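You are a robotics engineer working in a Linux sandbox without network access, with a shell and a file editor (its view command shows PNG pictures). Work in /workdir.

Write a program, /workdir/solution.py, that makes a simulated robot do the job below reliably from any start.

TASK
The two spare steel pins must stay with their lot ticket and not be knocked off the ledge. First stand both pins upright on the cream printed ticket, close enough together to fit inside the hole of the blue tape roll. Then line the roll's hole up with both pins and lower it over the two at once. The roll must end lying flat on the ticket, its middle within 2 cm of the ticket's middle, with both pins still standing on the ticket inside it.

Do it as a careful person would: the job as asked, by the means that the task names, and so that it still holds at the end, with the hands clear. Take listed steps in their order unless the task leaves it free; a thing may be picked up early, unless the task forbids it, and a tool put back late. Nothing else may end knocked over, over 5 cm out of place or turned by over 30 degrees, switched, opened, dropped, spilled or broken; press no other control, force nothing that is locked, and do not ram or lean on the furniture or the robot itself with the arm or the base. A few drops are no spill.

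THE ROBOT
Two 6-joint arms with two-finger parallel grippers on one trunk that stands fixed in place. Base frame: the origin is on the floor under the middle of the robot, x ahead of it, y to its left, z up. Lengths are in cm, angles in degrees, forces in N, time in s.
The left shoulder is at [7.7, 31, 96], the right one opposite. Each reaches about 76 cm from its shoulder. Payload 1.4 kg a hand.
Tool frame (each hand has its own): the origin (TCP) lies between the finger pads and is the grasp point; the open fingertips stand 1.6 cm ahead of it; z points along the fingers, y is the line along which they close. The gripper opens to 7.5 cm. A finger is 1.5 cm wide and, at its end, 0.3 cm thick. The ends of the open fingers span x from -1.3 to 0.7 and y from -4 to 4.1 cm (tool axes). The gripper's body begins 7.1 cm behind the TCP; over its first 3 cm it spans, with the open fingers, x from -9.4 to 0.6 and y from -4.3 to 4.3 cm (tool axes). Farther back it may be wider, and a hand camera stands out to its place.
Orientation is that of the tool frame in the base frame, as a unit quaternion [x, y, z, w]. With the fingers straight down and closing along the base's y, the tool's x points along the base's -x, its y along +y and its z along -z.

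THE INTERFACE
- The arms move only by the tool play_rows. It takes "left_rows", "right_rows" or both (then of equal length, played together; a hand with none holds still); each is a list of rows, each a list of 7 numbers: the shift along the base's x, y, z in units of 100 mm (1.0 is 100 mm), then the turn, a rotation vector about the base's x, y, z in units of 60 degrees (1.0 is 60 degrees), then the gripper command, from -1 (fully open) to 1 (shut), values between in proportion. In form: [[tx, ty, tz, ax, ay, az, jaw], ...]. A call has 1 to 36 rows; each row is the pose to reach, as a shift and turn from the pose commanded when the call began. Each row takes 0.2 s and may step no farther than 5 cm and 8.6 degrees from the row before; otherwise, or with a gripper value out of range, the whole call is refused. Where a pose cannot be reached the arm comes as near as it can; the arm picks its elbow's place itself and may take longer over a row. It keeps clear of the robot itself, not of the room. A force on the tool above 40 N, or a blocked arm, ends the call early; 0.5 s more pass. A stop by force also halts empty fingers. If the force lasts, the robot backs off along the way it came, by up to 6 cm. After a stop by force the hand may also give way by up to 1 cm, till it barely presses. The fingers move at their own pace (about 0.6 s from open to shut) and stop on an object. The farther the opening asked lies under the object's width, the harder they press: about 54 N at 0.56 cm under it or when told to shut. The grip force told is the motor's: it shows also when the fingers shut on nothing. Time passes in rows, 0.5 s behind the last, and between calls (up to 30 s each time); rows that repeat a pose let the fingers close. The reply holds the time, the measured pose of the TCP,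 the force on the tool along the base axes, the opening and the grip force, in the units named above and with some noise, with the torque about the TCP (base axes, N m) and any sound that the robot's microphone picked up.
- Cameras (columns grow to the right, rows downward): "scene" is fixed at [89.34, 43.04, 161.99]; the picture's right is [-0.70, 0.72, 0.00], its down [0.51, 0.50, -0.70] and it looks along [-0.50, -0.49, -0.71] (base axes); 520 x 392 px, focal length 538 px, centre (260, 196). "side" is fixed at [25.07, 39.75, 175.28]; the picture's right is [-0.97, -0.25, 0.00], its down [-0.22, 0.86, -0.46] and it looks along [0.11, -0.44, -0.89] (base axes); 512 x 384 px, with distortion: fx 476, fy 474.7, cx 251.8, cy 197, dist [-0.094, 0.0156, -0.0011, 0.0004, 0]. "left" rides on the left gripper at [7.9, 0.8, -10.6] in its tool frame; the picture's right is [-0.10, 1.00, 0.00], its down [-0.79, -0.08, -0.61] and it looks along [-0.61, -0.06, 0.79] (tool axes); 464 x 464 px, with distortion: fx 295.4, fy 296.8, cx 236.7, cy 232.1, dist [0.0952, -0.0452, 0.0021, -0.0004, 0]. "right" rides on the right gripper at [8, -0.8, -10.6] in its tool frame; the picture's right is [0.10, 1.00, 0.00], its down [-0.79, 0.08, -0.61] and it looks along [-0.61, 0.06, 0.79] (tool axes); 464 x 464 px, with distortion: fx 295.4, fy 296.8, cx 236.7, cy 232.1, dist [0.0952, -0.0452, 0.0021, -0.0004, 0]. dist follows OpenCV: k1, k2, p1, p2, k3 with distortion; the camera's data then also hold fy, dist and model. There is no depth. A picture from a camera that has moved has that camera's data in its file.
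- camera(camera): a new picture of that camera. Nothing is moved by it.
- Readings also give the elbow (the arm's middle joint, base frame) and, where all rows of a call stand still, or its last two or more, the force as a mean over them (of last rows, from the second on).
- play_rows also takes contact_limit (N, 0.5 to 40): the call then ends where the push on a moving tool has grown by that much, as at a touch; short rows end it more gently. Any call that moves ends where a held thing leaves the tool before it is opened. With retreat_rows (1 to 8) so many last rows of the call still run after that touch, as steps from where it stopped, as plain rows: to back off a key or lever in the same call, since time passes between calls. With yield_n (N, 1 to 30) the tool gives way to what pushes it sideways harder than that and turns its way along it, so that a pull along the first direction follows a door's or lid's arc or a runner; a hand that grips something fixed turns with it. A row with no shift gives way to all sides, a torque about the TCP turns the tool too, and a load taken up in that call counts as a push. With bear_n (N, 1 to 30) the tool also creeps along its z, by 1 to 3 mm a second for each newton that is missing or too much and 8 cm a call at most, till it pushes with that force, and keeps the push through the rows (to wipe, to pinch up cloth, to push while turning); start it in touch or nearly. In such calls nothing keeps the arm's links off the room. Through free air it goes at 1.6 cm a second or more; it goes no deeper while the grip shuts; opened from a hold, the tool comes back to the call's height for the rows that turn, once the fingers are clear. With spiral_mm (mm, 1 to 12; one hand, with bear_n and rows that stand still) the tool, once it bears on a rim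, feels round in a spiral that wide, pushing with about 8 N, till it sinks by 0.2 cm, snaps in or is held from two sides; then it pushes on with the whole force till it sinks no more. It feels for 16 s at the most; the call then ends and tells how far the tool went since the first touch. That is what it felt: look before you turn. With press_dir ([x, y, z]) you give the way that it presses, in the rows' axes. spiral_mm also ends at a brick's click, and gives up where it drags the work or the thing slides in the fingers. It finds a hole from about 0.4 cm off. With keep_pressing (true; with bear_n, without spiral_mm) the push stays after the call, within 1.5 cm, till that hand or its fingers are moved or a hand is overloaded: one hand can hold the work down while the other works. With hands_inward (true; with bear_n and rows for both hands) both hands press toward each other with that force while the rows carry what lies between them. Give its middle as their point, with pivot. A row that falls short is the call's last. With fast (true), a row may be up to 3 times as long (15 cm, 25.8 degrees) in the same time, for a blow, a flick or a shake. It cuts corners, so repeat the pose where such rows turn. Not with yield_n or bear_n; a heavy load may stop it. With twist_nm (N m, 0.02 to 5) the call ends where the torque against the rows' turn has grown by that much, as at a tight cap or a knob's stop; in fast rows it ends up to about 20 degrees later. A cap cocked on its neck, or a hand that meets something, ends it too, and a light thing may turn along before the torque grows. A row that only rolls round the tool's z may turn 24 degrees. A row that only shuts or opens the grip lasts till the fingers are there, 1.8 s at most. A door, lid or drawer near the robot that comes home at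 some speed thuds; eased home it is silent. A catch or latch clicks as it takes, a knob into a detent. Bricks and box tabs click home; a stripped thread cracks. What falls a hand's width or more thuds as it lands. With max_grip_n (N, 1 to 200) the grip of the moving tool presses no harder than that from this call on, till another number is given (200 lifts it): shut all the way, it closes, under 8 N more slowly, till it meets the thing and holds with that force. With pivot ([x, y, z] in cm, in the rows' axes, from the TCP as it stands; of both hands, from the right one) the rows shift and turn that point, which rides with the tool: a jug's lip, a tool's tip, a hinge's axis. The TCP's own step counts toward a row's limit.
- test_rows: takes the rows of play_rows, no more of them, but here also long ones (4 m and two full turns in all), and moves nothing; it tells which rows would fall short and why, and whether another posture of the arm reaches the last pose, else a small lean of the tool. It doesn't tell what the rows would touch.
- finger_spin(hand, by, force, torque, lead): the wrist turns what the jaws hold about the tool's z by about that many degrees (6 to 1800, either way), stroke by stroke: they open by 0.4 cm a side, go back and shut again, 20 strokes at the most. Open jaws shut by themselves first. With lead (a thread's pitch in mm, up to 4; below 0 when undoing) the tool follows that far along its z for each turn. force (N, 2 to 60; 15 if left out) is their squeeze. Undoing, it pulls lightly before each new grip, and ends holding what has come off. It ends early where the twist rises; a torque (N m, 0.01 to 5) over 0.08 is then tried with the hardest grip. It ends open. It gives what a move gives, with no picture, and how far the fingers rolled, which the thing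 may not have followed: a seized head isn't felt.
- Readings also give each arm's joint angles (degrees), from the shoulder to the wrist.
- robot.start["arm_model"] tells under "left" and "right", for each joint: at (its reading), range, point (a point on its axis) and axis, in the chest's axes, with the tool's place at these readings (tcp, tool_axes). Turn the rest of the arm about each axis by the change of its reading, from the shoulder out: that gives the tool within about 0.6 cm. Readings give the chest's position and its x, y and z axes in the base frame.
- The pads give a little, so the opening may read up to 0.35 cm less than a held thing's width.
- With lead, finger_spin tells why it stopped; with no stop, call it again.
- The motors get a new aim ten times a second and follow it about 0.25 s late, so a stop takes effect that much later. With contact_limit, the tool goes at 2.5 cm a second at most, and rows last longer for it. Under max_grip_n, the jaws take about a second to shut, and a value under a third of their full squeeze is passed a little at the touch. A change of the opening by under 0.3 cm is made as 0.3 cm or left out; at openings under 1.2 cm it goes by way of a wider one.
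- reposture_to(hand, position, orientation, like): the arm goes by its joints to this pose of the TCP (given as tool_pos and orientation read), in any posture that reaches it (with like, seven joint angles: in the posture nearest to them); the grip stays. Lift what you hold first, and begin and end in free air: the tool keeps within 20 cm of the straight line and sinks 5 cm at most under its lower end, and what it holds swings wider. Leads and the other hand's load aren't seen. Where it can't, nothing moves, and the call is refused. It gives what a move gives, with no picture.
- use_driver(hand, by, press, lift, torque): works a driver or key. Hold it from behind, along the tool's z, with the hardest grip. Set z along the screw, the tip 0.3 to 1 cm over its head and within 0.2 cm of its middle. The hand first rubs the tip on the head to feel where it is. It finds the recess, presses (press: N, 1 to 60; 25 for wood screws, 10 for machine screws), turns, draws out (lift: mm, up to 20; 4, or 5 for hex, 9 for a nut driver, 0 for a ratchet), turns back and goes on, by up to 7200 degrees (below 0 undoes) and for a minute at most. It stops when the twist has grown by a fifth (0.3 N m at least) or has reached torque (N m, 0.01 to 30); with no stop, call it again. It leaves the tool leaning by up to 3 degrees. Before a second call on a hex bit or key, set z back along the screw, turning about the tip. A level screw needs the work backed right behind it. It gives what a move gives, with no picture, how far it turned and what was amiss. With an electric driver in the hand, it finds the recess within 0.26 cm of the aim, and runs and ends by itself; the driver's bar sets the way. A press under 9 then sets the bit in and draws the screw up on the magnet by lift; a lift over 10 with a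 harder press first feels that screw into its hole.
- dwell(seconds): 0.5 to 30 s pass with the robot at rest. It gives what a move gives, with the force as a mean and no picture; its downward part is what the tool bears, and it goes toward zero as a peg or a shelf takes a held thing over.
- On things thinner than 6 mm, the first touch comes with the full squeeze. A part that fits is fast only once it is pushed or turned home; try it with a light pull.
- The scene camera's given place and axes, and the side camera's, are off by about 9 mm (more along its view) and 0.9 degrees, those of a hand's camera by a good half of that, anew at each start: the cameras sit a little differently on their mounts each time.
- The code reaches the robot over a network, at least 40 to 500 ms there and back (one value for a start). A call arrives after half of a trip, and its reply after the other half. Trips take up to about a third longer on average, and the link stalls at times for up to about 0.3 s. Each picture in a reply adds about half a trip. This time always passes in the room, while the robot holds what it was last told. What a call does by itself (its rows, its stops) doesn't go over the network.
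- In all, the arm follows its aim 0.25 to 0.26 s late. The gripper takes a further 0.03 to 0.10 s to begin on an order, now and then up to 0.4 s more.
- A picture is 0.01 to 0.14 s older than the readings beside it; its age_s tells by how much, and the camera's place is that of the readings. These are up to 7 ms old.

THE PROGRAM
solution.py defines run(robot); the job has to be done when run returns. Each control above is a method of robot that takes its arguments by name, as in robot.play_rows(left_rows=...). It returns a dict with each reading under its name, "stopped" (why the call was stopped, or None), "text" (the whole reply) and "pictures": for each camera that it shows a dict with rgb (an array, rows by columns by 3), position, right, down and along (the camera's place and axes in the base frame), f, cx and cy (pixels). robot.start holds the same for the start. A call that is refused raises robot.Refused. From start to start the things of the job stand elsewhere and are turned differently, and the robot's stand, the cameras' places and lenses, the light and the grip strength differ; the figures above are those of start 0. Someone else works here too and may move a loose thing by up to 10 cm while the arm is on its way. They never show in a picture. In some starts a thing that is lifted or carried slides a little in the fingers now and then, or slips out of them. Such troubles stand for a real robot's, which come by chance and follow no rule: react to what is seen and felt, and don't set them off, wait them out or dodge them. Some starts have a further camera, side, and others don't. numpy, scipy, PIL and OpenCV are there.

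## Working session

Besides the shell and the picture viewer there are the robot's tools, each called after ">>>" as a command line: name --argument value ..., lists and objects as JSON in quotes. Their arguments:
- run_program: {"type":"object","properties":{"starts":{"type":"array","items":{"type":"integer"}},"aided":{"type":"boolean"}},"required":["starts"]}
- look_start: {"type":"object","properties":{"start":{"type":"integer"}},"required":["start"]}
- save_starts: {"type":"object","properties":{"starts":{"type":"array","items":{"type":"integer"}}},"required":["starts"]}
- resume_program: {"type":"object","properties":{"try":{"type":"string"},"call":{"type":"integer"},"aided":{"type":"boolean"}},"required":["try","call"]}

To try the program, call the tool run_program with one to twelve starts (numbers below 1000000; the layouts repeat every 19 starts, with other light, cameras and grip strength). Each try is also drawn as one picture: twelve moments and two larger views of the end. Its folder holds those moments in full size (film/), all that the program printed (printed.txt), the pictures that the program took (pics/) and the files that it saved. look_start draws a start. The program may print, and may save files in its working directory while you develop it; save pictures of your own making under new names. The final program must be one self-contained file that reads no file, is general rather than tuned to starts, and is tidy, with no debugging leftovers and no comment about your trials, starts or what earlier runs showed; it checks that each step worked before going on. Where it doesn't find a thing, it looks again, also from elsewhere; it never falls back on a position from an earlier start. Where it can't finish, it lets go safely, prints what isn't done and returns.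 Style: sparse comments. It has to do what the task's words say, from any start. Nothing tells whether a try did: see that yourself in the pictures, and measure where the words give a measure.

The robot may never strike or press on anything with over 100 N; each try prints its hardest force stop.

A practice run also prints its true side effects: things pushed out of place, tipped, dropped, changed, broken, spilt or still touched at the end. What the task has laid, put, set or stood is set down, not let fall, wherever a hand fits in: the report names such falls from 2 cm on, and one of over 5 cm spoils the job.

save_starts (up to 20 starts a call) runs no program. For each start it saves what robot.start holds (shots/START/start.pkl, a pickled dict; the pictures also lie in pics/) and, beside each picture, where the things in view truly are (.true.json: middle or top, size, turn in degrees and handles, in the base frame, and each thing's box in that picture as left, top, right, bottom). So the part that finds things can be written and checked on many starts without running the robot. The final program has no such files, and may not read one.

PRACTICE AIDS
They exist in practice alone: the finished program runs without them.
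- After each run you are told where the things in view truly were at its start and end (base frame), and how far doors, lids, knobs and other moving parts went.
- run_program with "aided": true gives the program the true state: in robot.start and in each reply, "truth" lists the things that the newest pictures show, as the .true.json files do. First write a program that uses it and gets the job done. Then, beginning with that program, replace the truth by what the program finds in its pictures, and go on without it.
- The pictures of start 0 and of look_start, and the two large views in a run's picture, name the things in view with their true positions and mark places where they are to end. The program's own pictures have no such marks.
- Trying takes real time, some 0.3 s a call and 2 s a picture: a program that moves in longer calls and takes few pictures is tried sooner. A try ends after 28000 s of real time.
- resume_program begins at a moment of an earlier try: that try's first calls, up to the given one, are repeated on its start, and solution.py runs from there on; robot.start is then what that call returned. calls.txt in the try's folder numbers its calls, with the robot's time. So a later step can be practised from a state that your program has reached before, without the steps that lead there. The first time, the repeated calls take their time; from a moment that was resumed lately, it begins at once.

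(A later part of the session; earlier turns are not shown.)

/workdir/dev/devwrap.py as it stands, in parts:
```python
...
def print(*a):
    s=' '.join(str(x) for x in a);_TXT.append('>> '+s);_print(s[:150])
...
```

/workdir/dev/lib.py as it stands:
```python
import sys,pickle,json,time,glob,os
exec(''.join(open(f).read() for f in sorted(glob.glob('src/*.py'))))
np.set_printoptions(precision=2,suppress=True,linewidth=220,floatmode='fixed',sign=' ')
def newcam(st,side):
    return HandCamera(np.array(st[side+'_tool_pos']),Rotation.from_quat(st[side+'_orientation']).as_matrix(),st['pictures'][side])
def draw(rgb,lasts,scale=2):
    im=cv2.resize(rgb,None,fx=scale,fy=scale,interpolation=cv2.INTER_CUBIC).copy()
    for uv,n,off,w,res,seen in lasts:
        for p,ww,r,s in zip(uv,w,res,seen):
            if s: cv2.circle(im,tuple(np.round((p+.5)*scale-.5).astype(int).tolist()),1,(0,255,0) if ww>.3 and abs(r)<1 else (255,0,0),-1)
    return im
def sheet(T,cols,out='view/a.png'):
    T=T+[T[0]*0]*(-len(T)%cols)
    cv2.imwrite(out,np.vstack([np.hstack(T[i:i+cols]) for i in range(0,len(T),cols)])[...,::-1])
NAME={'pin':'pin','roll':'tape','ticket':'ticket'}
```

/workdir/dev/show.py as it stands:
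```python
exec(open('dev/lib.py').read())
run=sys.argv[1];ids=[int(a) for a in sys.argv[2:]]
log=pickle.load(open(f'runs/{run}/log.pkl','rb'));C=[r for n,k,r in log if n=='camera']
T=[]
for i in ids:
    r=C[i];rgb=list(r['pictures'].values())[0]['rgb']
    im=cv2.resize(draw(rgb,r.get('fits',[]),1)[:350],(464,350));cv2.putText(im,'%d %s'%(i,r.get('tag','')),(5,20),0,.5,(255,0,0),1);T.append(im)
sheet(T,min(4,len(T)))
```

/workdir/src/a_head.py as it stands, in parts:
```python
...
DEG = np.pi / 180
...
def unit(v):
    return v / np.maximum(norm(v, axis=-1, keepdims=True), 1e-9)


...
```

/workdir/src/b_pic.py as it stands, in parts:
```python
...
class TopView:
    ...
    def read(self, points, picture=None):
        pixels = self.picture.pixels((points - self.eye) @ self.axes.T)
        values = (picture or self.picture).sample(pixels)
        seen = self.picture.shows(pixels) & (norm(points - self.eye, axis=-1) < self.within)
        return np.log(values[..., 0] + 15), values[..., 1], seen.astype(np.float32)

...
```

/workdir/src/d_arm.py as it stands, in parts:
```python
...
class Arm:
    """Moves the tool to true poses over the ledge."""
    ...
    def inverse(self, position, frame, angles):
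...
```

>>> run_program --starts '[3,5,6,7,8,9,10,11,12,13,14,15]'

```text
start 3: the program ran to its end; ended at 242 s after 141 calls; force stops 0; side effects: none; picture: runs/010_start3/film.png
truly, at the start (base frame, cm): spare jack pin middle [37.1, 11.9, 77.7], turned 93.0 degrees; lot ticket middle [53.9, 1.7, 75.5], turned -34.0 degrees; spare jack pin middle [37.5, -17.8, 77.7], turned -180.0 degrees; masking tape middle [57.1, -24.6, 76.7], turned 123.0 degrees
truly, at the end (base frame, cm): spare jack pin middle [55.5, 2.9, 77.8], turned 73.0 degrees; lot ticket middle [53.9, 1.7, 75.5], turned -34.0 degrees; spare jack pin middle [53.1, 1.0, 77.8], turned -169.0 degrees; masking tape middle [54.3, 2.0, 76.8], turned 144.0 degrees
pin [36.89 12.28] by right tilt 28 side 0 take 54/4.4 put 34/4.4 spot None
pin [ 37.50 -17.84] by right tilt 22 side 0 take 21/4.4 put 32/4.4 spot None
roll [ 57.27 -24.78] by right tilt 28 side 1 take 6/4.6 put 34/3.6 spot None
Setback: the roll is not where it was
roll [ 51.67 -22.15] by right tilt 28 side 1 take 10/4.6 put 34/3.6 spot None
Done.
cpu 38

start 5: the program ran to its end; ended at 248 s after 143 calls; force stops 0; side effects: none; picture: runs/010_start5/film.png
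truly, at the start (base frame, cm): spare jack pin middle [37.8, 11.7, 77.7], turned -114.0 degrees; lot ticket middle [57.5, 9.8, 75.5], turned 71.0 degrees; spare jack pin middle [38.9, -13.9, 77.7], turned -110.0 degrees; masking tape middle [51.2, -27.0, 76.7], turned -147.0 degrees
truly, at the end (base frame, cm): spare jack pin middle [58.9, 9.0, 77.8], turned -107.0 degrees; lot ticket middle [57.5, 9.8, 75.5], turned 71.0 degrees; spare jack pin middle [55.9, 10.6, 77.8], turned -77.0 degrees; masking tape middle [57.4, 9.7, 76.8], turned -115.0 degrees
pin [37.44 10.93] by left tilt 28 side 0 take -31/4.4 put -21/4.4 spot None
pin [ 38.33 -15.53] by left tilt 22 side 0 take -55/4.4 put -22/4.4 spot None
roll [ 51.40 -26.88] by right tilt 22 side 1 take 4/4.6 put 32/4.6 spot [46.5 -4.5]
roll [46.36 -6.51] by left tilt 22 side 1 take -42/4.6 put -37/3.6 spot None
Done.
cpu 41

start 6: the program ran to its end; ended at 549 s after 324 calls; force stops 0; side effects: none; picture: runs/010_start6/film.png
truly, at the start (base frame, cm): spare jack pin middle [48.9, 27.4, 77.7], turned 23.0 degrees; lot ticket middle [52.5, 13.5, 75.5], turned -141.0 degrees; spare jack pin middle [40.4, -8.9, 77.7], turned 89.0 degrees; masking tape middle [51.2, -13.3, 76.7], turned -119.0 degrees
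truly, at the end (base frame, cm): spare jack pin middle [55.2, 10.3, 77.8], turned 8.0 degrees; lot ticket middle [52.6, 13.4, 75.5], turned -141.0 degrees; spare jack pin middle [53.8, 12.9, 77.8], turned 62.0 degrees; masking tape middle [50.5, 3.0, 76.8], turned -134.0 degrees
ut -20/4.4 spot None
roll [ 51.32 -12.74] by right tilt 22 side 1 take 21/4.6 put 36/4.6 spot [45.  -1.5]
Setback: the roll is not where it was
roll [ 55.71 -10.76] by left tilt 33 side 1 take -9/4.6 put -19/3.6 spot None
Setback: the pins no longer stand in their places
pin [51.04 12.97] by left tilt 22 side 0 take -21/4.4 put -79/4.4 spot None
pin [55.38  9.17] by left tilt 22 side 0 take -53/3.0 put -21/4.4 spot None
Setback: the pin is not where it was
pin [55.23  9.07] by left tilt 22 side 0 take -53/3.0 put -21/4.4 spot None
Setback: the pin is not where it was
pin [55.30  8.99] by left tilt 22 side 0 take -53/3.0 put -21/4.4 spot None
Setback: the pin is not where it was
pin [55.32  8.93] by left tilt 22 side 0 take -53/3.0 put -21/4.4 spot None
Setback: the pin is not where it was
pin [55.29  9.02] by left tilt 22 side 0 take -53/3.0 put -21/4.4 spot None
Setback: the pin is not where it was
pin [55.26  9.01] by left tilt 22 side 0 take -53/3.0 put -21/4.4 spot None
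Setback: the pin is not where it was
pin [55.30  8.97] by left tilt 22 side 0 take -53/3.0 put -21/4.4 spot None
Setback: the pin is not where it was
pin [55.22  9.04] by left tilt 22 side 0 take -53/3.0 put -21/4.4 spot None
Setback: the pin is not where it was
pin [55.24  8.99] by left tilt 22 side 0 take -53/3.0 put -21/4.4 spot None
Setback: the pin is not where it was
pin [55.30  8.97] by left tilt 22 side 0 take -53/3.0 put -21/4.4 spot None
Setback: the pin is not where it was
pin [55.45  8.93] by left tilt 22 side 0 take -53/3.0 put -21/4.4 spot None
Setback: the pin is not where it was
pin [55.27  8.96] by left tilt 22 side 0 take -53/3.0 put -21/4.4 spot None
Setback: the pin is not where it was
pin [55.27  8.98] by left tilt 22 side 0 take -53/3.0 put -21/4.4 spot None
Setback: the pin is not where it was
pin [55.33  9.14] by left tilt 22 side 0 take -53/3.0 put -21/4.4 spot None
Setback: no free way for the pin
pin [55.25  9.05] by left tilt 22 side 0 take -53/3.0 put -21/4.4 spot None
Setback: the pin is not where it was
pin [55.18  8.91] by left tilt 22 side 0 take -53/3.0 put -21/4.4 spot None
Setback: the pin is not where it was
pin [55.21  9.11] by left tilt 22 side 0 take -53/3.0 put -21/4.4 spot None
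Setback: the pin is not where it was
pin [55.24  9.01] by left tilt 22 side 0 take -53/3.0 put -21/4.4 spot None
Setback: the pin is not where it was
Not done: both pins standing on the ticket; both pins inside the roll; the roll lying on the middle of the ticket
cpu 119

start 7: the program ran to its end; ended at 222 s after 130 calls; force stops 0; side effects: none; picture: runs/010_start7/film.png
truly, at the start (base frame, cm): spare jack pin middle [42.1, 0.3, 77.7], turned -62.0 degrees; lot ticket middle [53.3, 2.4, 75.5], turned -35.0 degrees; spare jack pin middle [42.5, -17.0, 77.7], turned -138.0 degrees; masking tape middle [38.8, -35.8, 76.7], turned 19.0 degrees
truly, at the end (base frame, cm): spare jack pin middle [54.8, 3.1, 77.8], turned -51.0 degrees; lot ticket middle [53.3, 2.4, 75.5], turned -35.0 degrees; spare jack pin middle [52.2, 1.7, 77.8], turned -122.0 degrees; masking tape middle [53.6, 2.4, 76.8], turned 62.0 degrees
pin [41.75 -0.14] by left tilt 22 side 0 take -40/4.4 put -29/4.4 spot None
pin [ 42.54 -16.79] by right tilt 22 side 0 take 20/4.4 put 35/4.4 spot None
roll [ 38.84 -36.02] by right tilt 28 side 1 take -10/4.6 put 35/3.6 spot None
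Done.
cpu 37

start 8: the program crashed; ended at 212 s after 120 calls; force stops 0; side effects: tape is still touched; picture: runs/010_start8/film.png
truly, at the start (base frame, cm): spare jack pin middle [38.4, 8.4, 77.7], turned -40.0 degrees; lot ticket middle [50.0, 13.0, 75.5], turned -82.0 degrees; spare jack pin middle [48.8, -10.3, 77.7], turned -113.0 degrees; masking tape middle [39.7, -21.7, 76.7], turned 153.0 degrees
truly, at the end (base frame, cm): spare jack pin middle [51.6, 12.3, 77.8], turned -27.0 degrees; lot ticket middle [50.0, 13.0, 75.5], turned -82.0 degrees; spare jack pin middle [49.1, 13.6, 77.8], turned -91.0 degrees; masking tape middle [48.5, 11.6, 78.2], turned 163.0 degrees
pin [38.17  8.16] by left tilt 22 side 0 take -34/4.4 put -21/4.4 spot None
pin [ 48.80 -10.68] by left tilt 28 side 0 take -44/4.4 put -21/4.4 spot None
roll [ 39.69 -21.82] by right tilt 22 side 1 take 14/4.6 put 38/4.6 spot [40.5 -3. ]
Setback: the roll is not where it was
roll [ 47.00 -22.23] by right tilt 33 side -1 take 11/4.6 put 16/3.0 spot None
Setback: the arm fell short of its aim
cpu 35
Traceback (most recent call last):
  File "solution.py", line 1142, in work
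    self.step()
    ~~~~~~~~~^^
  File "solution.py", line 1134, in step
    self.transfer(roll, self.between_pins)
    ~~~~~~~~~~~~~^^^^^^^^^^^^^^^^^^^^^^^^^
  File "solution.py", line 1078, in transfer
    self.hover(plan, goal, HIGH, .35)
    ~~~~~~~~~~^^^^^^^^^^^^^^^^^^^^^^^
  File "solution.py", line 1025, in hover
    arm.settle(*pose, within / 2, 2)
    ~~~~~~~~~~^^^^^^^^^^^^^^^^^^^^^^
  File "solution.py", line 675, in settle
    self.move(position, frame, 4, breakaway=1.5 * DEG)
    ~~~~~~~~~^^^^^^^^^^^^^^^^^^^^^^^^^^^^^^^^^^^^^^^^^
  File "solution.py", line 670, in move
    raise Setback('the arm fell short of its aim')
<run_path>.Setback: the arm fell short of its aim

During handling of the above exception, another exception occurred:

Traceback (most recent call last):
  File "solution.py", line 1202, in run
    _run(_Logged(robot))
    ~~~~^^^^^^^^^^^^^^^^
  File "solution.py", line 1153, in run
    Job(robot).work()
    ~~~~~~~~~~~~~~~^^
  File "solution.py", line 1146, in work
    self.let_go()
    ~~~~~~~~~~~^^
  File "solution.py", line 1106, in let_go
    self.set_down(Plan(0, arm, tilt, 0, stance, stance), foot[:2])
    ~~~~~~~~~~~~~^^^^^^^^^^^^^^^^^^^^^^^^^^^^^^^^^^^^^^^^^^^^^^^^^
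  File "solution.py", line 1031, in set_down
    arm.move(*pose, 2)
    ~~~~~~~~^^^^^^^^^^
  File "solution.py", line 670, in move
    raise Setback('the arm fell short of its aim')
<run_path>.Setback: the arm fell short of its aim

start 9: the program ran to its end; ended at 249 s after 144 calls; force stops 0; side effects: none; picture: runs/010_start9/film.png
truly, at the start (base frame, cm): spare jack pin middle [34.1, 10.9, 77.7], turned -48.0 degrees; lot ticket middle [51.0, 16.2, 75.5], turned 80.0 degrees; spare jack pin middle [38.0, 0.6, 77.7], turned -114.0 degrees; masking tape middle [46.1, -21.8, 76.7], turned -1.0 degrees
truly, at the end (base frame, cm): spare jack pin middle [52.7, 15.7, 77.8], turned -31.0 degrees; lot ticket middle [51.0, 16.2, 75.5], turned 80.0 degrees; spare jack pin middle [49.8, 16.7, 77.8], turned -89.0 degrees; masking tape middle [51.2, 16.2, 76.8], turned 50.0 degrees
pin [34.28 11.71] by left tilt 22 side 0 take -33/4.4 put -16/4.4 spot None
pin [38.25  1.26] by left tilt 22 side 0 take -42/4.4 put -16/4.4 spot None
roll [ 46.22 -21.67] by right tilt 22 side 1 take 12/4.6 put 38/4.6 spot [40.5 -3. ]
roll [41.23 -2.40] by left tilt 22 side 1 take -43/4.6 put -32/3.6 spot None
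Setback: the roll is not where it was
roll [ 44.57 -11.03] by left tilt 28 side 1 take -47/4.6 put -17/3.6 spot None
Done.
cpu 39

start 10: the program crashed; ended at 89 s after 42 calls; force stops 2, the hardest at 40 N; side effects: spare pin is still touched; picture: runs/010_start10/film.png
truly, at the start (base frame, cm): spare jack pin middle [55.5, 14.7, 77.7], turned -128.0 degrees; lot ticket middle [55.3, 2.4, 75.5], turned 5.0 degrees; spare jack pin middle [42.4, -17.1, 77.7], turned -175.0 degrees; masking tape middle [61.6, -14.7, 76.7], turned -37.0 degrees
truly, at the end (base frame, cm): spare jack pin middle [55.5, 3.6, 77.9], turned -138.0 degrees; lot ticket middle [55.3, 2.4, 75.5], turned 5.0 degrees; spare jack pin middle [42.4, -17.1, 77.7], turned -175.0 degrees; masking tape middle [61.6, -14.7, 76.7], turned -37.0 degrees
55.74 13.76] by left tilt 22 side 0 take -18/4.4 put -29/4.4 spot None
Setback: stopped in row 1 (left hand): the force on the tool passed its limit at 40 N (the readings are from after the stop); the commanded pose is no
cpu 15
Traceback (most recent call last):
  File "solution.py", line 1142, in work
    self.step()
    ~~~~~~~~~^^
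  File "solution.py", line 1132, in step
    self.transfer(min(loose, key=lambda pin: norm(pin.xy - ticket.xy)), self.free_slot)
    ~~~~~~~~~~~~~^^^^^^^^^^^^^^^^^^^^^^^^^^^^^^^^^^^^^^^^^^^^^^^^^^^^^^^^^^^^^^^^^^^^^^
  File "solution.py", line 1085, in transfer
    self.hover(plan, goal, .8, .25)
    ~~~~~~~~~~^^^^^^^^^^^^^^^^^^^^^
  File "solution.py", line 1025, in hover
    arm.settle(*pose, within / 2, 2)
    ~~~~~~~~~~^^^^^^^^^^^^^^^^^^^^^^
  File "solution.py", line 675, in settle
    self.move(position, frame, 4, breakaway=1.5 * DEG)
    ~~~~~~~~~^^^^^^^^^^^^^^^^^^^^^^^^^^^^^^^^^^^^^^^^^
  File "solution.py", line 668, in move
    self.play(rows + rows[-1:])
    ~~~~~~~~~^^^^^^^^^^^^^^^^^^
  File "solution.py", line 645, in play
    raise Setback(reply['stopped'])
<run_path>.Setback: stopped in row 1 (left hand): the force on the tool passed its limit at 40 N (the readings are from after the stop); the commanded pose is now the measured one

During handling of the above exception, another exception occurred:

Traceback (most recent call last):
  File "solution.py", line 1202, in run
    _run(_Logged(robot))
    ~~~~^^^^^^^^^^^^^^^^
  File "solution.py", line 1153, in run
    Job(robot).work()
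    ~~~~~~~~~~~~~~~^^
  File "solution.py", line 1146, in work
    self.let_go()
    ~~~~~~~~~~~^^
  File "solution.py", line 1106, in let_go
    self.set_down(Plan(0, arm, tilt, 0, stance, stance), foot[:2])
    ~~~~~~~~~~~~~^^^^^^^^^^^^^^^^^^^^^^^^^^^^^^^^^^^^^^^^^^^^^^^^^
  File "solution.py", line 1031, in set_down
    arm.move(*pose, 2)
    ~~~~~~~~^^^^^^^^^^
  File "solution.py", line 668, in move
    self.play(rows + rows[-1:])
    ~~~~~~~~~^^^^^^^^^^^^^^^^^^
  File "solution.py", line 645, in play
    raise Setback(reply['stopped'])
<run_path>.Setback: stopped in row 6 (left hand): the force on the tool passed its limit at 40 N (the readings are from after the stop); the commanded pose is now the measured one

start 11: the program ran to its end; ended at 204 s after 109 calls; force stops 0; side effects: none; picture: runs/010_start11/film.png
truly, at the start (base frame, cm): spare jack pin middle [41.5, 15.0, 77.7], turned 144.0 degrees; lot ticket middle [50.9, 13.1, 75.5], turned -61.0 degrees; spare jack pin middle [52.5, 0.0, 77.7], turned -154.0 degrees; masking tape middle [45.5, -16.8, 76.7], turned -170.0 degrees
truly, at the end (base frame, cm): spare jack pin middle [52.2, 12.5, 77.8], turned 147.0 degrees; lot ticket middle [50.9, 13.1, 75.5], turned -61.0 degrees; spare jack pin middle [49.1, 13.8, 77.8], turned -143.0 degrees; masking tape middle [50.6, 13.2, 76.8], turned -157.0 degrees
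pin [41.33 15.10] by left tilt 22 side 0 take -23/4.4 put -20/4.4 spot None
pin [52.63  0.29] by left tilt 22 side 0 take -33/4.4 put -21/4.4 spot None
roll [ 45.77 -16.49] by left tilt 33 side 1 take -34/4.6 put -20/3.6 spot None
Done.
cpu 34

start 12: the program ran to its end; ended at 358 s after 222 calls; force stops 0; side effects: none; picture: runs/010_start12/film.png
truly, at the start (base frame, cm): spare jack pin middle [41.2, 15.8, 77.7], turned -170.0 degrees; lot ticket middle [55.1, 17.3, 75.5], turned 143.0 degrees; spare jack pin middle [39.2, -19.1, 77.7], turned -127.0 degrees; masking tape middle [57.1, -19.1, 76.7], turned 9.0 degrees
truly, at the end (base frame, cm): spare jack pin middle [56.6, 16.9, 77.8], turned -162.0 degrees; lot ticket middle [55.1, 17.3, 75.5], turned 143.0 degrees; spare jack pin middle [53.8, 17.8, 77.8], turned -81.0 degrees; masking tape middle [55.2, 17.4, 76.8], turned 45.0 degrees
pin [41.22 16.29] by left tilt 22 side 0 take -21/4.4 put -14/4.4 spot None
pin [ 39.24 -19.16] by right tilt 22 side 0 take 18/4.4 put 39/4.4 spot [43.5  0. ]
pin [56.52 17.25] by left tilt 22 side 0 take -14/4.4 put -14/4.4 spot None
pin [43.37  0.42] by left tilt 22 side 0 take -38/4.4 put -14/4.4 spot None
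roll [ 57.27 -18.94] by right tilt 22 side 1 take 12/4.6 put 37/4.6 spot [46.5  0. ]
pin [53.84 17.93] by left tilt 22 side 0 take -14/4.4 put -14/4.4 spot None
roll [46.77  1.10] by left tilt 22 side 1 take -35/4.6 put -29/3.6 spot None
Done.
cpu 54

start 13: the program ran to its end; ended at 187 s after 114 calls; force stops 0; side effects: none; picture: runs/010_start13/film.png
truly, at the start (base frame, cm): spare jack pin middle [58.0, 5.6, 77.7], turned -113.0 degrees; lot ticket middle [49.6, 5.0, 75.5], turned 18.0 degrees; spare jack pin middle [45.0, -18.6, 77.7], turned -118.0 degrees; masking tape middle [51.0, -37.8, 76.7], turned -70.0 degrees
truly, at the end (base frame, cm): spare jack pin middle [50.6, 6.0, 77.8], turned -116.0 degrees; lot ticket middle [49.6, 5.0, 75.5], turned 18.0 degrees; spare jack pin middle [48.3, 4.0, 77.8], turned -96.0 degrees; masking tape middle [49.3, 5.0, 76.8], turned -5.0 degrees
pin [58.07  4.99] by left tilt 28 side 0 take -26/4.4 put -29/4.4 spot None
pin [ 45.09 -18.35] by right tilt 22 side 0 take 17/4.4 put 38/4.4 spot None
roll [ 51.03 -37.95] by right tilt 22 side 1 take -10/4.6 put 39/3.6 spot None
Setback: the roll is not where it was
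roll [ 49.53 -44.10] by right tilt 28 side 1 take -18/4.6 put 39/3.6 spot None
Done.
cpu 33

start 14: the program ran to its end; ended at 182 s after 112 calls; force stops 0; side effects: none; picture: runs/010_start14/film.png
truly, at the start (base frame, cm): spare jack pin middle [57.1, 16.9, 77.7], turned -60.0 degrees; lot ticket middle [41.8, 11.9, 75.5], turned -176.0 degrees; spare jack pin middle [38.6, -7.4, 77.7], turned -177.0 degrees; masking tape middle [46.0, -27.0, 76.7], turned 44.0 degrees
truly, at the end (base frame, cm): spare jack pin middle [42.8, 13.0, 77.8], turned -70.0 degrees; lot ticket middle [41.8, 11.9, 75.5], turned -176.0 degrees; spare jack pin middle [41.0, 10.8, 77.8], turned -162.0 degrees; masking tape middle [41.7, 11.8, 76.8], turned 86.0 degrees
pin [56.92 16.92] by left tilt 22 side 0 take -14/4.4 put -25/4.4 spot None
pin [38.57 -7.90] by right tilt 22 side 0 take 34/4.4 put 49/4.4 spot None
roll [ 46.07 -27.09] by right tilt 22 side 1 take 4/4.6 put 49/3.6 spot None
Done.
cpu 30

start 15: the program ran to its end; ended at 217 s after 113 calls; force stops 0; side effects: none; picture: runs/010_start15/film.png
truly, at the start (base frame, cm): spare jack pin middle [38.8, 19.6, 77.7], turned 68.0 degrees; lot ticket middle [45.9, 2.6, 75.5], turned -177.0 degrees; spare jack pin middle [41.6, -17.1, 77.7], turned 73.0 degrees; masking tape middle [55.1, -19.8, 76.7], turned 16.0 degrees
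truly, at the end (base frame, cm): spare jack pin middle [47.3, 3.3, 77.8], turned 53.0 degrees; lot ticket middle [45.9, 2.6, 75.5], turned -177.0 degrees; spare jack pin middle [44.4, 2.0, 77.8], turned 93.0 degrees; masking tape middle [45.8, 2.6, 76.8], turned 28.0 degrees
pin [38.61 19.57] by left tilt 22 side 0 take -18/4.4 put -32/4.4 spot None
pin [ 41.66 -17.31] by right tilt 22 side 0 take 20/4.4 put 40/4.4 spot None
roll [ 55.25 -19.94] by right tilt 22 side 1 take 12/4.6 put 24/3.6 spot None
Done.
cpu 32
```

```bash
cd /workdir && tail -22 runs/010_start10/trace.txt | cut -c1-220; echo; tail -34 runs/010_start8/trace.txt | cut -c1-220
```

```text
#7 l transfer/pick    tcp[55.19 13.93  6.62] st[76.46  1.96  4.17] p[55.64 13.77]q0.90/1.00 r[ 61.26 -15.77]q0.88/0.37
     call 23 l n7 [55.07 13.95 79.98] f[-2.00  1.20  1.90] w4.52 
#8 l transfer/pick    tcp[55.00 13.91  3.63] st[76.40  1.86  4.42] p[55.49 13.77]q0.87/1.00
     call 25 l n2 [54.99 13.94 79.69] f[-2.90  1.80  1.70] w0.88 
     call 26 l n6 [54.95 13.95 81.33] f[ 0.30 -0.10 -1.90] w0.88 
#9 l transfer/pick    tcp[54.90 13.94  4.98] st[76.40  1.93  4.43] held[55.45 13.76  1.63] lean0.3 q0.85 r[ 61.35 -15.92]q0.97/0.23
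     call 28 l n11 [55.81  5.68 81.35] f[-7.20  3.50 -0.20] w0.88 
#10 l transfer/carry   tcp[55.74  5.65  4.83] st[76.57  2.35  4.00] held[56.24  5.44  0.78] lean1.8 q0.79 t[55.15  0.98]q0.94/0.80 r[ 61.16 -16.17]q0.95/0.78
     call 30 l n6 [55.91  1.94 81.77] f[-13.40   8.00  -0.50] w0.88 
#11 l transfer/carry   tcp[55.93  1.85  5.37] st[76.61  2.57  3.90] held[56.33  1.67  1.28] lean0.3 q0.80 t[55.46  0.76]q0.96/0.84 r[ 61.51 -16.41]q0.94/0.97
     call 32 l n3 [56.42  1.78 81.42] f[-13.70   7.40   0.20] w0.88 
     call 33 l n3 [56.22  1.90 80.86] f[ 7.40 -4.40  0.80] w0.88 
     call 34 l n3 [56.17  1.81 81.26] f[ 8.40 -4.30 -1.10] w0.88 
#12 l transfer/hover   tcp[56.11  1.80  4.50] st[76.80  2.65  3.71] held[56.51  1.61  0.43] lean0.3 q0.73 t[55.60  0.82]q0.97/0.84 r[ 61.65 -16.31]q0.97/0.77
     call 36 l n3 [56.75  1.68 82.60] f[-13.10   7.30  -0.90] w0.88 
     call 37 l n3 [56.41  1.87 81.11] f[ 4.20 -2.50  0.00] w0.88 
     call 38 l n3 [56.41  1.87 81.42] f[ 9.80 -6.20 -0.90] w0.88 
#13 l transfer/hover   tcp[56.35  1.82  4.66] st[76.81  2.62  3.79] held[56.74  1.62  0.59] lean0.0 q0.73 t[55.97  0.80]q0.97/0.84 r[ 62.08 -16.35]q0.98/0.76
     call 40 l n3 [57.45  1.44 83.35] f[-13.90   7.50   1.60] w0.88 
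     call 41 l n5 [57.35  1.48 82.78] f[ 2.50 -1.60 -2.80] w0.88 stopped in row 1 (left hand): the force on the tool passed its limit at 40 N (the readings are from after the stop); the commanded pose is now the measured
>> Setback: stopped in row 1 (left hand): the force on the tool passed its limit at 40 N (the readings are from after the stop); the commanded pose is now the measured one
     call 42 l n9 [56.12  2.06 80.67] f[-8.00  3.30 -2.50] w0.88 stopped in row 6 (left hand): the force on the tool passed its limit at 40 N (the readings are from after the stop); the commanded pose is now the measured

#28 r transfer/pick    tcp[ 46.04 -27.67   7.03] st[74.61  2.35 -3.68] r[ 46.00 -22.85]q0.88/0.93
     call 89 r n10 [ 45.89 -27.70  76.71] f[-0.30 -0.10  1.60] w4.62 
#29 r transfer/pick    tcp[ 45.84 -27.70   2.02] st[74.65  2.31 -3.61] r[ 45.89 -22.80]q0.98/0.74
     call 91 r n3 [ 45.86 -27.60  76.61] f[0.80 0.10 0.70] w4.62 
     call 92 r n3 [ 45.70 -27.53  76.60] f[ 2.10 -0.40 -2.80] w4.62 
     call 93 r n3 [ 45.88 -27.50  77.06] f[ 1.40  0.10 -1.30] w4.62 
     call 94 r n3 [ 45.93 -27.47  77.09] f[-0.40 -0.10 -0.60] w4.62 
     call 95 r n2 [ 45.94 -27.45  77.10] f[-1.10 -0.20 -0.20] w1.86 
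     call 96 r n5 [ 45.93 -27.52  78.59] f[-0.90 -1.00 -4.00] w1.86 
#30 r transfer/pick    tcp[ 45.90 -27.51   3.91] st[74.65  2.31 -3.61] held[ 45.48 -22.89   1.45] lean0.6 q0.96
     call 98 r n11 [ 43.65 -18.92  78.41] f[-1.30 -0.40  0.00] w1.86 
#31 r transfer/carry   tcp[ 43.62 -18.92   3.76] st[74.65  2.31 -3.61] held[ 43.11 -14.31   1.31] lean0.3 q0.96
     call 100 r n11 [ 41.23 -10.49  78.36] f[-3.10 -2.40  0.50] w1.86 
#32 r transfer/carry   tcp[ 41.18 -10.46   3.70] st[74.65  2.31 -3.61] held[40.57 -5.86  1.23] lean0.6 q0.96
     call 102 r n11 [39.48 -1.76 78.44] f[-2.40 -3.10  0.60] w1.86 
#33 r transfer/carry   tcp[39.43 -1.75  3.78] st[74.65  2.31 -3.61] held[38.72  2.83  1.29] lean0.9 q0.98
     call 104 r n11 [37.52  6.83 78.32] f[-2.80 -4.40 -0.40] w1.86 
#34 r transfer/carry   tcp[37.45  6.86  3.67] st[74.65  2.31 -3.61] held[36.61 11.41  1.18] lean0.6 q0.97
     call 106 r n7 [38.29 11.85 78.37] f[-1.60 -6.80 -0.50] w1.86 
#35 r transfer/carry   tcp[38.25 11.90  3.81] st[74.56  3.50 -0.93] held[37.25 16.50  1.49] lean3.1 q0.96 t[51.86 13.04]q0.98/0.52
     call 108 r n5 [40.84 12.55 78.46] f[-4.10 -4.20  0.20] w1.86 
#36 r transfer/carry   tcp[40.78 12.59  3.93] st[74.53  3.79 -0.83] held[39.88 17.14  1.46] lean0.3 q0.97 t[52.25 12.56]q0.90/0.55
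     call 110 r n5 [44.37 12.87 78.43] f[-2.30 -3.50 -0.50] w1.86 
#37 r transfer/carry   tcp[44.31 12.90  3.83] st[74.56  3.68 -0.92] held[43.46 17.45  1.37] lean0.2 q0.95 t[52.18 12.30]q0.90/0.55
     call 112 r n10 [44.21 12.57 82.00] f[-0.30  1.10 -3.20] w1.86 
     call 113 r n3 [44.14 12.73 82.84] f[ 2.10  2.80 -2.70] w1.86 
#38 r transfer/hover   tcp[44.09 12.73  7.73] st[75.11  4.24 -1.62] held[43.27 17.32  5.33] lean0.9 q0.96 t[50.96 12.58]q0.95/0.66 p[52.54 12.08]q0.80/1.00 p[49.96 13.18]q0.86/0.56
     call 115 r n4 [42.95 13.34 83.43] f[ 0.80  0.90 -1.60] w1.86 
     call 116 r n3 [42.72 13.07 83.26] f[ 3.70  5.50 -1.30] w1.86 
#39 r transfer/hover   tcp[42.66 13.08  8.11] st[75.15  4.44 -1.56] held[41.82 17.67  5.68] lean0.2 q0.96 t[50.87 12.76]q0.97/0.65 p[52.46 12.24]q0.80/1.00 p[49.89 13.34]q0.88/0.73
     call 118 r n21 [52.15  8.34 84.45] f[-4.20 -2.50  0.60] w1.86 
     call 119 r n4 [50.62  6.92 79.29] f[ 4.60  4.20 -5.00] w1.86 
>> Setback: the arm fell short of its aim
     call 120 r n8 [51.63  7.87 81.75] f[-6.00 -5.30 -0.20] w1.86 
```

```bash
cd /workdir && grep -v '^     call' runs/010_start6/trace.txt | sed -n 20,75p | cut -c1-220
```

```text
#18 l transfer/pick    tcp[ 39.32 -10.77   3.80] st[76.74  4.75  1.78] r[ 50.48 -15.51]q0.95/0.67 p[ 39.68 -11.00]q0.91/0.99
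#19 l transfer/pick    tcp[ 39.24 -10.51   4.83] st[76.74  4.85  2.11] held[ 39.48 -10.79   1.18] lean0.4 q0.90 r[ 50.67 -15.42]q0.97/0.61
#20 l transfer/carry   tcp[42.27 -2.14  5.12] st[76.63  4.02  2.65] held[42.50 -2.40  1.54] lean1.4 q0.94 r[ 50.89 -15.03]q0.99/0.43
#21 l transfer/carry   tcp[45.70  6.10  5.13] st[76.48  3.07  3.40] held[45.93  5.92  1.51] lean1.4 q0.94 t[52.55 12.15]q0.96/0.73 r[ 51.13 -14.64]q0.96/1.00 p[53.92 11.58]q0.93/1.00
#22 l transfer/carry   tcp[47.85 12.15  5.01] st[76.38  2.38  3.93] held[48.14 12.01  1.37] lean1.1 q0.97 t[52.68 12.47]q0.98/0.88 r[ 51.30 -14.39]q0.98/0.37 p[54.06 11.93]q0.85/0.51
#23 l transfer/carry   tcp[51.04 13.13  5.38] st[76.33  2.14  3.99] held[51.38 13.00  1.75] lean0.4 q0.88 t[52.64 12.61]q1.00/0.91
#24 l transfer/hover   tcp[50.84 13.25  4.37] st[76.30  2.09  4.03] held[51.18 13.12  0.73] lean0.3 q0.86 t[52.65 12.59]q1.00/0.90
#25 l check_ticket/look_at tcp[50.78 12.32 11.52] st[75.97  2.50  3.71] t[52.70 12.73]q1.00/1.00 p[54.10 12.16]q0.84/0.95 p[51.24 13.32]q0.87/1.00
#26 r transfer/look_at tcp[ 49.36 -15.07  11.07] st[75.60 -2.17  2.97] t[52.89 13.80]q1.00/0.40 r[ 51.32 -12.74]q0.99/0.99
>> roll [ 51.32 -12.74] by right tilt 22 side 1 take 21/4.6 put 36/4.6 spot [45.  -1.5]
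#27 r transfer/pick    tcp[49.03 -8.56  6.48] st[76.09 -2.57  3.04] t[52.83 14.35]q1.00/0.54 r[56.18 -8.09]q0.99/0.85 p[54.14 13.76]q0.88/1.00
>> Setback: the roll is not where it was
#28 l transfer/look_at tcp[50.46 -3.75 10.43] st[76.71  3.94  3.08] r[ 55.71 -10.76]q0.98/0.98
>> roll [ 55.71 -10.76] by left tilt 33 side 1 take -9/4.6 put -19/3.6 spot None
#29 l transfer/pick    tcp[55.61 -5.93  7.00] st[76.87  3.95  3.22] r[ 55.81 -10.69]q0.99/0.91
#30 l transfer/pick    tcp[55.71 -5.99  2.27] st[76.83  3.92  3.21] r[ 55.85 -10.63]q0.96/0.78
#31 l transfer/pick    tcp[55.57 -5.89  3.90] st[76.83  3.92  3.21] held[ 55.10 -10.47   2.23] lean0.7 q0.96
#32 l transfer/carry   tcp[52.46  2.67  2.47] st[76.83  3.92  3.21] held[51.44 -1.82  0.77] lean1.3 q0.89
#33 l transfer/carry   tcp[51.46  6.10  2.89] st[76.96  3.19  4.47] held[50.21  1.63  1.29] lean1.5 q0.88 p[53.82 11.78]q0.82/0.94 p[51.04 12.97]q0.92/0.99
>> Setback: the pins no longer stand in their places
>> pin [51.04 12.97] by left tilt 22 side 0 take -21/4.4 put -79/4.4 spot None
#34 l transfer/pick    tcp[50.58 12.99  7.97] st[76.43  2.07  3.80] t[52.64 12.58]q0.96/0.87 p[51.18 13.20]q0.83/1.00 r[50.57  2.15]q0.99/0.85
#35 l transfer/pick    tcp[50.58 13.46  6.95] st[76.34  1.95  3.78] t[52.65 12.61]q0.96/0.83 p[51.19 13.24]q0.84/1.00 r[50.60  2.18]q0.98/0.78
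#36 l transfer/pick    tcp[50.69 13.45  3.65] st[76.31  1.98  3.94] t[52.60 12.48]q0.96/0.76 p[51.15 13.12]q0.87/1.00 r[50.54  2.04]q0.97/0.57
#37 l transfer/pick    tcp[50.70 13.32  4.90] st[76.47  2.02  4.05] held[51.14 13.17  1.47] lean0.3 q0.91 t[52.61 12.33]q0.97/0.78 r[50.53  1.88]q0.98/0.70
#38 l transfer/carry   tcp[52.35 15.67  5.23] st[76.30  1.60  4.17] held[52.57 15.23  1.81] lean0.9 q0.89 t[52.66 12.62]q0.99/0.77 r[50.61  2.17]q0.96/0.63
#39 l transfer/carry   tcp[53.87 12.62  5.10] st[76.20  1.93  4.07] held[53.98 12.24  1.66] lean0.9 q0.79 t[52.57 12.16]q0.97/0.75 r[50.44  1.73]q0.96/0.59
#40 l transfer/hover   tcp[53.93 12.30  4.76] st[76.13  1.98  4.00] held[54.07 11.89  1.33] lean0.6 q0.83 t[52.57 12.00]q1.00/0.75 r[50.44  1.58]q0.97/0.60
#41 l transfer/hover   tcp[54.59 11.25  4.74] st[76.05  1.93  3.85] held[54.79 10.71  1.32] lean2.1 q0.77 t[52.53 12.06]q0.95/0.66 r[50.39  1.65]q0.98/0.63
#42 l transfer/hover   tcp[53.01 12.43  3.42] st[76.08  1.98  3.80] held[53.06 11.96  0.07] lean1.2 q0.88 t[52.60 12.15]q0.96/0.78 r[50.49  1.72]q0.94/0.52
#43 l transfer/hover   tcp[54.14 11.88  3.85] st[76.26  2.10  3.97] held[54.25 11.48  0.53] lean0.4 q0.84 t[52.67 12.05]q0.99/0.74 r[50.51  1.60]q0.94/0.61
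#44 l check_ticket/look_at tcp[50.74 11.72 10.96] st[76.44 -0.28  2.07] t[52.88 11.85]q0.88/0.88 p[55.49  8.98]q0.87/1.00 r[50.85  1.59]q0.99/0.71
#45 l check_ticket/look_at tcp[51.68 13.35 10.82] st[76.51  1.42  2.41] t[52.84 12.05]q0.94/0.88 p[55.38  9.17]q0.83/0.71 r[50.76  1.92]q0.98/0.83 p[54.00 11.61]q0.79/1.00
>> pin [55.38  9.17] by left tilt 22 side 0 take -53/3.0 put -21/4.4 spot None
#46 l transfer/pick    tcp[55.01  9.67  6.87] st[76.45  2.33  4.05] t[52.75 12.27]q0.88/0.46 r[50.67  1.86]q0.99/0.87 p[54.02 11.75]q0.85/1.00
>> Setback: the pin is not where it was
#47 l transfer/look_at tcp[51.51 10.90 10.28] st[76.70  1.04  2.91] t[52.66 11.93]q0.88/0.78 p[55.23  9.07]q0.90/1.00 r[50.66  1.73]q0.99/0.96 p[53.83 11.49]q0.78/1.00
>> pin [55.23  9.07] by left tilt 22 side 0 take -53/3.0 put -21/4.4 spot None
#48 l transfer/pick    tcp[55.59  9.16  7.55] st[76.75  1.59  2.60] t[52.78 12.46]q0.86/0.38 p[55.37  9.47]q0.83/0.66 r[50.75  2.18]q0.99/0.91 p[54.00 11.89]q0.89/1.00
#49 l transfer/pick    tcp[54.42 10.09  6.80] st[76.35  2.18  3.82] t[52.76 12.33]q0.91/0.49 r[50.68  1.91]q0.96/0.90 p[54.03 11.81]q0.85/1.00
>> Setback: the pin is not where it was
#50 l transfer/look_at tcp[51.50 11.08 10.25] st[76.69  0.52  2.72] t[52.70 11.84]q0.86/0.80 p[55.30  8.99]q0.90/1.00 r[50.71  1.61]q0.99/0.95
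>> pin [55.30  8.99] by left tilt 22 side 0 take -53/3.0 put -21/4.4 spot None
#51 l transfer/pick    tcp[55.62  9.11  7.38] st[76.76  1.67  2.61] t[52.76 12.53]q0.86/0.38 p[55.34  9.52]q0.84/0.67 r[50.73  2.25]q0.98/0.91 p[53.97 11.93]q0.89/1.00
#52 l transfer/pick    tcp[54.47 10.16  6.75] st[76.41  2.19  3.86] t[52.77 12.33]q0.84/0.49 p[55.41  9.38]q0.71/0.60 r[50.70  1.91]q0.99/0.89 p[54.04 11.81]q0.83/1.00
#53 l transfer/pick    tcp[55.23  9.73  6.80] st[76.87  1.17  2.47] t[52.76 12.40]q0.92/0.45 p[55.35  9.43]q0.85/0.63 r[50.76  2.08]q0.98/0.88 p[53.99 11.84]q0.80/1.00
#54 l transfer/pick    tcp[55.05  9.87  4.16] st[76.29  2.18  3.83] t[52.61 12.14]q0.85/0.52 r[50.51  1.71]q0.98/0.68 p[53.90 11.59]q0.77/1.00
>> Setback: the pin is not where it was
#55 l transfer/look_at tcp[51.56 10.63 10.21] st[76.70  0.29  2.44] t[52.72 11.78]q0.88/0.77 p[55.32  8.93]q0.92/1.00 r[50.73  1.54]q0.99/0.95
>> pin [55.32  8.93] by left tilt 22 side 0 take -53/3.0 put -21/4.4 spot None
#56 l transfer/pick    tcp[55.33  9.17  7.96] st[76.35  2.24  3.82] t[52.76 12.32]q0.86/0.40 r[50.68  1.91]q0.98/0.91 p[54.03 11.80]q0.84/1.00
>> Setback: the pin is not where it was
#57 l transfer/look_at tcp[51.36 11.10 10.13] st[76.70  0.51  2.54] t[52.71 11.88]q0.89/0.82 p[55.29  9.02]q0.91/1.00 r[50.71  1.66]q0.99/0.94
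>> pin [55.29  9.02] by left tilt 22 side 0 take -53/3.0 put -21/4.4 spot None
#58 l transfer/pick    tcp[55.57  9.14  7.48] st[76.71  1.31  2.39] t[52.79 12.42]q0.89/0.39 p[55.37  9.45]q0.82/0.68 r[50.74  2.15]q0.98/0.89 p[53.99 11.87]q0.88/1.00
#59 l transfer/pick    tcp[54.53 10.09  6.58] st[76.42  2.19  3.87] t[52.77 12.34]q0.91/0.49 r[50.71  1.91]q0.97/0.86 p[54.05 11.81]q0.85/1.00
```

```bash
cd /workdir && python dev/show.py 010_start6 34 39 42 44 46 48 49 54; grep -v '^     call' runs/010_start12/trace.txt | grep -B4 -A2 '>> pin \[5' | cut -c1-220
```

```text
#19 r transfer/carry   tcp[42.55 -3.26  4.48] st[75.69  4.65 -4.16] held[43.02 -2.80  0.69] lean4.8 q0.88 t[55.62 25.30]q0.97/0.64
#20 r transfer/carry   tcp[43.09 -0.27  5.17] st[75.87  5.67 -4.71] held[43.42  0.05  1.33] lean1.5 q0.95 t[55.71 24.63]q0.96/0.54
#21 r transfer/look_at tcp[40.61 -2.32 11.74] st[75.19  4.13 -4.51] p[44.05  0.33]q0.81/1.00
#22 l transfer/look_at tcp[51.50 18.60 10.94] st[75.33 -0.50 -4.21] t[55.31 17.50]q0.98/1.00 p[56.52 17.25]q0.94/1.00
>> pin [56.52 17.25] by left tilt 22 side 0 take -14/4.4 put -14/4.4 spot None
#23 l transfer/pick    tcp[56.15 17.24  7.53] st[75.08 -0.61 -4.05] t[55.40 17.53]q0.95/0.82 p[56.61 17.27]q0.78/1.00
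#24 l transfer/pick    tcp[55.80 17.49  3.30] st[75.11 -0.39 -4.04] t[55.38 17.74]q0.98/0.93 p[56.59 17.47]q0.94/1.00
--
#45 r transfer/carry   tcp[45.15 -0.35  3.66] st[75.06  4.00 -3.77] held[48.37 -3.71  1.35] lean3.6 q1.00 t[55.98 25.76]q0.93/0.66
#46 r transfer/carry   tcp[43.28  3.48  4.09] st[74.86  4.28 -3.68] held[46.46  0.09  1.77] lean0.4 q0.99 t[56.61 25.15]q0.78/0.38
#47 r transfer/look_at tcp[43.60 -2.18 10.54] st[75.51  1.11 -1.43] p[56.26 17.16]q0.92/0.95 r[46.76  0.15]q0.99/1.00
#48 l transfer/look_at tcp[50.90 18.70 11.13] st[75.47 -0.58 -4.02] t[55.33 17.42]q1.00/1.00 p[56.84 16.99]q0.89/0.72 p[53.84 17.93]q0.83/1.00 r[46.55  0.62]q0.98/0.37
>> pin [53.84 17.93] by left tilt 22 side 0 take -14/4.4 put -14/4.4 spot None
#49 l transfer/pick    tcp[53.35 18.05  7.09] st[75.09 -0.44 -3.98] t[55.33 17.62]q0.97/1.00 p[56.79 17.16]q0.89/0.56 p[53.82 18.12]q0.83/1.00
#50 l transfer/pick    tcp[53.26 18.27  3.83] st[75.05 -0.27 -4.11] t[55.35 17.82]q0.96/0.91 p[56.81 17.36]q0.91/0.48 p[53.83 18.31]q0.87/1.00
```

View /workdir/view/a.png

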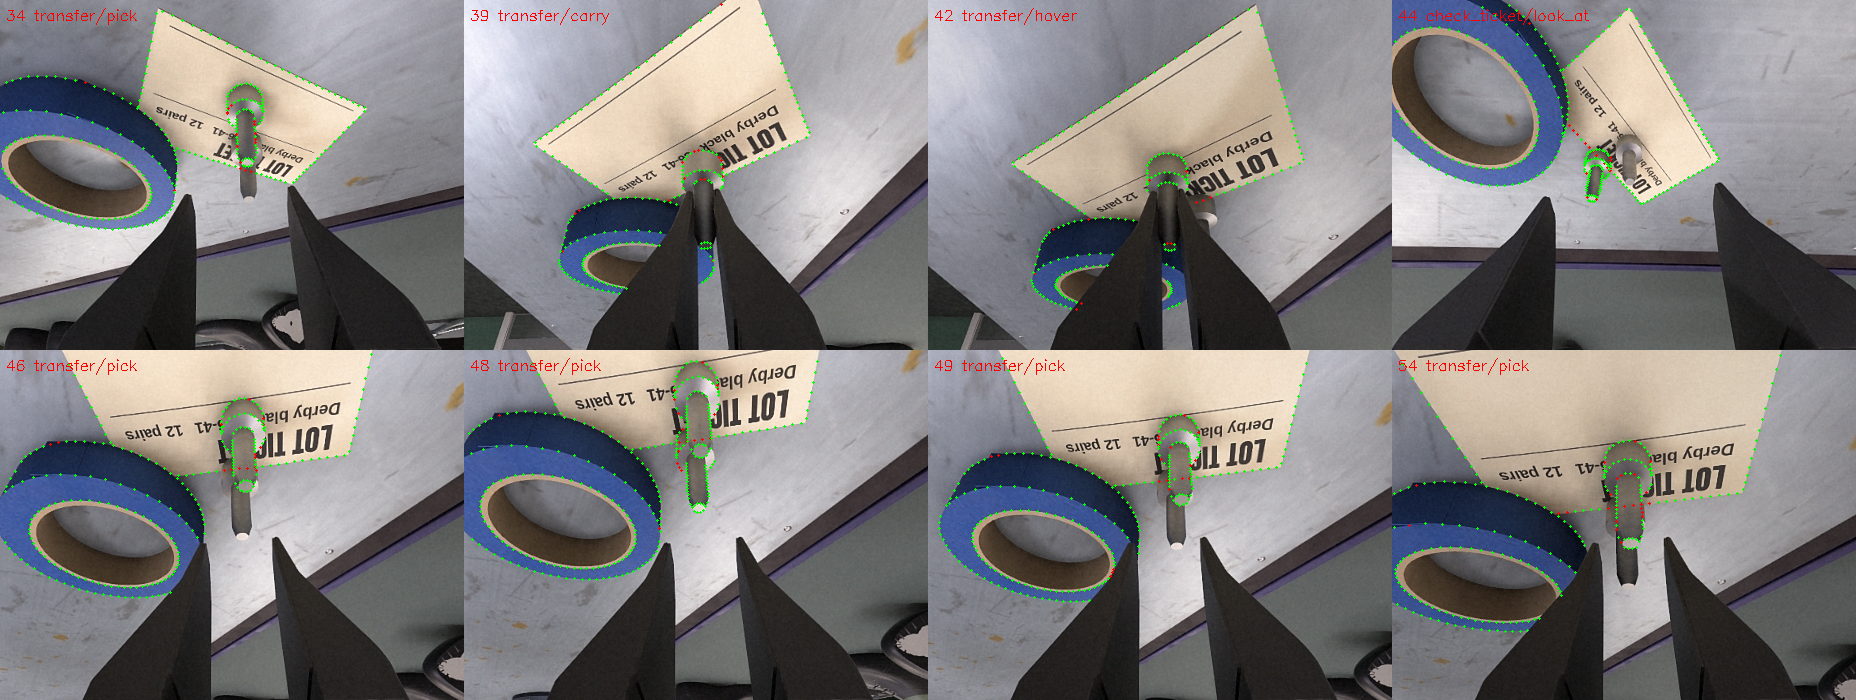

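```bash
cd /workdir && python dev/show.py 010_start12 18 19 20 21 44 45 46 47; cat > dev/ev6.py <<'EOF'
exec(open('dev/lib.py').read())
class R: pass
rows=[]
for d in sorted(glob.glob('runs/%s_start*'%sys.argv[1])):
    log=pickle.load(open(d+'/log.pkl','rb'));r=R();r.start=log[0][2]
    arms={s:Arm(r,s) for s in('left','right')}
    for n,k,o in log[1:]:
        if n!='play_rows':continue
        s='left' if 'left_rows' in k else 'right';a=arms[s];a.read(o)
        out=unit(a.position[:2]-a.foot);lo,hi=0,16
        if norm(a.position[:2]-a.foot)<50: continue
        for _ in range(6):
            m=(lo+hi)/2
            if a.inverse(a.position+np.r_[m*out,0],a.frame,a.angles)[1]<.05: lo=m
            else: hi=m
        rows.append((lo,np.array(o[s+'_force'][:2])@out,a.angles[2]/DEG,a.position[2]))
rows=np.array(rows)
for a,b in zip((0,.5,1,1.5,2,3,4,5,6,8),(.5,1,1.5,2,3,4,5,6,8,16)):
    m=(rows[:,0]>=a)&(rows[:,0]<b)
    if m.any(): print(a,b,m.sum(),'force rms %.1f max %.1f'%(np.sqrt((rows[m,1]**2).mean()),abs(rows[m,1]).max()),'elbow',rows[m,2].mean().round(0))
EOF
python dev/ev6.py 010; python - <<'EOF'
import pickle,numpy as np
st=pickle.load(open('/workdir/shots/0/start.pkl','rb'));m=st['arm_model']['left']
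for k in m: print(k,np.round(m[k],2).tolist())
EOF
```

```text
0 0.5 5 force rms 8.9 max 15.8 elbow 22.0
0.5 1 5 force rms 11.8 max 15.6 elbow 32.0
1 1.5 8 force rms 9.3 max 15.6 elbow 39.0
1.5 2 20 force rms 7.0 max 14.8 elbow 44.0
2 3 81 force rms 5.9 max 15.6 elbow 49.0
3 4 87 force rms 5.2 max 13.4 elbow 55.0
4 5 134 force rms 4.6 max 12.5 elbow 61.0
5 6 70 force rms 4.5 max 10.8 elbow 66.0
6 8 62 force rms 4.1 max 11.6 elbow 72.0
8 16 46 force rms 3.5 max 6.6 elbow 84.0
at [-31.59, 5.24, 0.0, 90.74, 83.75, 90.64, -31.43]
range [[-148.0, 173.0], [-88.0, 118.0], [0.0, 0.0], [2.0, 175.0], [-88.0, 88.0], [2.0, 178.0], [-118.0, 118.0]]
point [[6.0, 30.0, -4.09], [7.7, 31.05, 0.0], [7.7, 31.05, 0.0], [9.76, 32.31, 26.29], [31.04, 45.4, 29.71], [34.44, 47.49, 22.33], [31.07, 45.46, 18.78]]
axis [[0.0, 0.0, -1.0], [-0.52, 0.85, 0.0], [0.0, 0.0, 0.0], [-0.52, 0.85, 0.0], [-0.52, 0.85, 0.0], [0.85, 0.52, 0.0], [0.0, -0.01, 1.0]]Traceback (most recent call last):
  File "<stdin>", line 3, in <module>
    return _wrapfunc(a, 'round', decimals=decimals, out=out)
    return _wrapit(obj, method, *args, **kwds)
    result = getattr(arr, method)(*args, **kwds)
numpy._core._exceptions._UFuncOutputCastingError: Cannot cast ufunc 'multiply' output from dtype('float64') to dtype('bool') with casting rule 'same_kind'
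```

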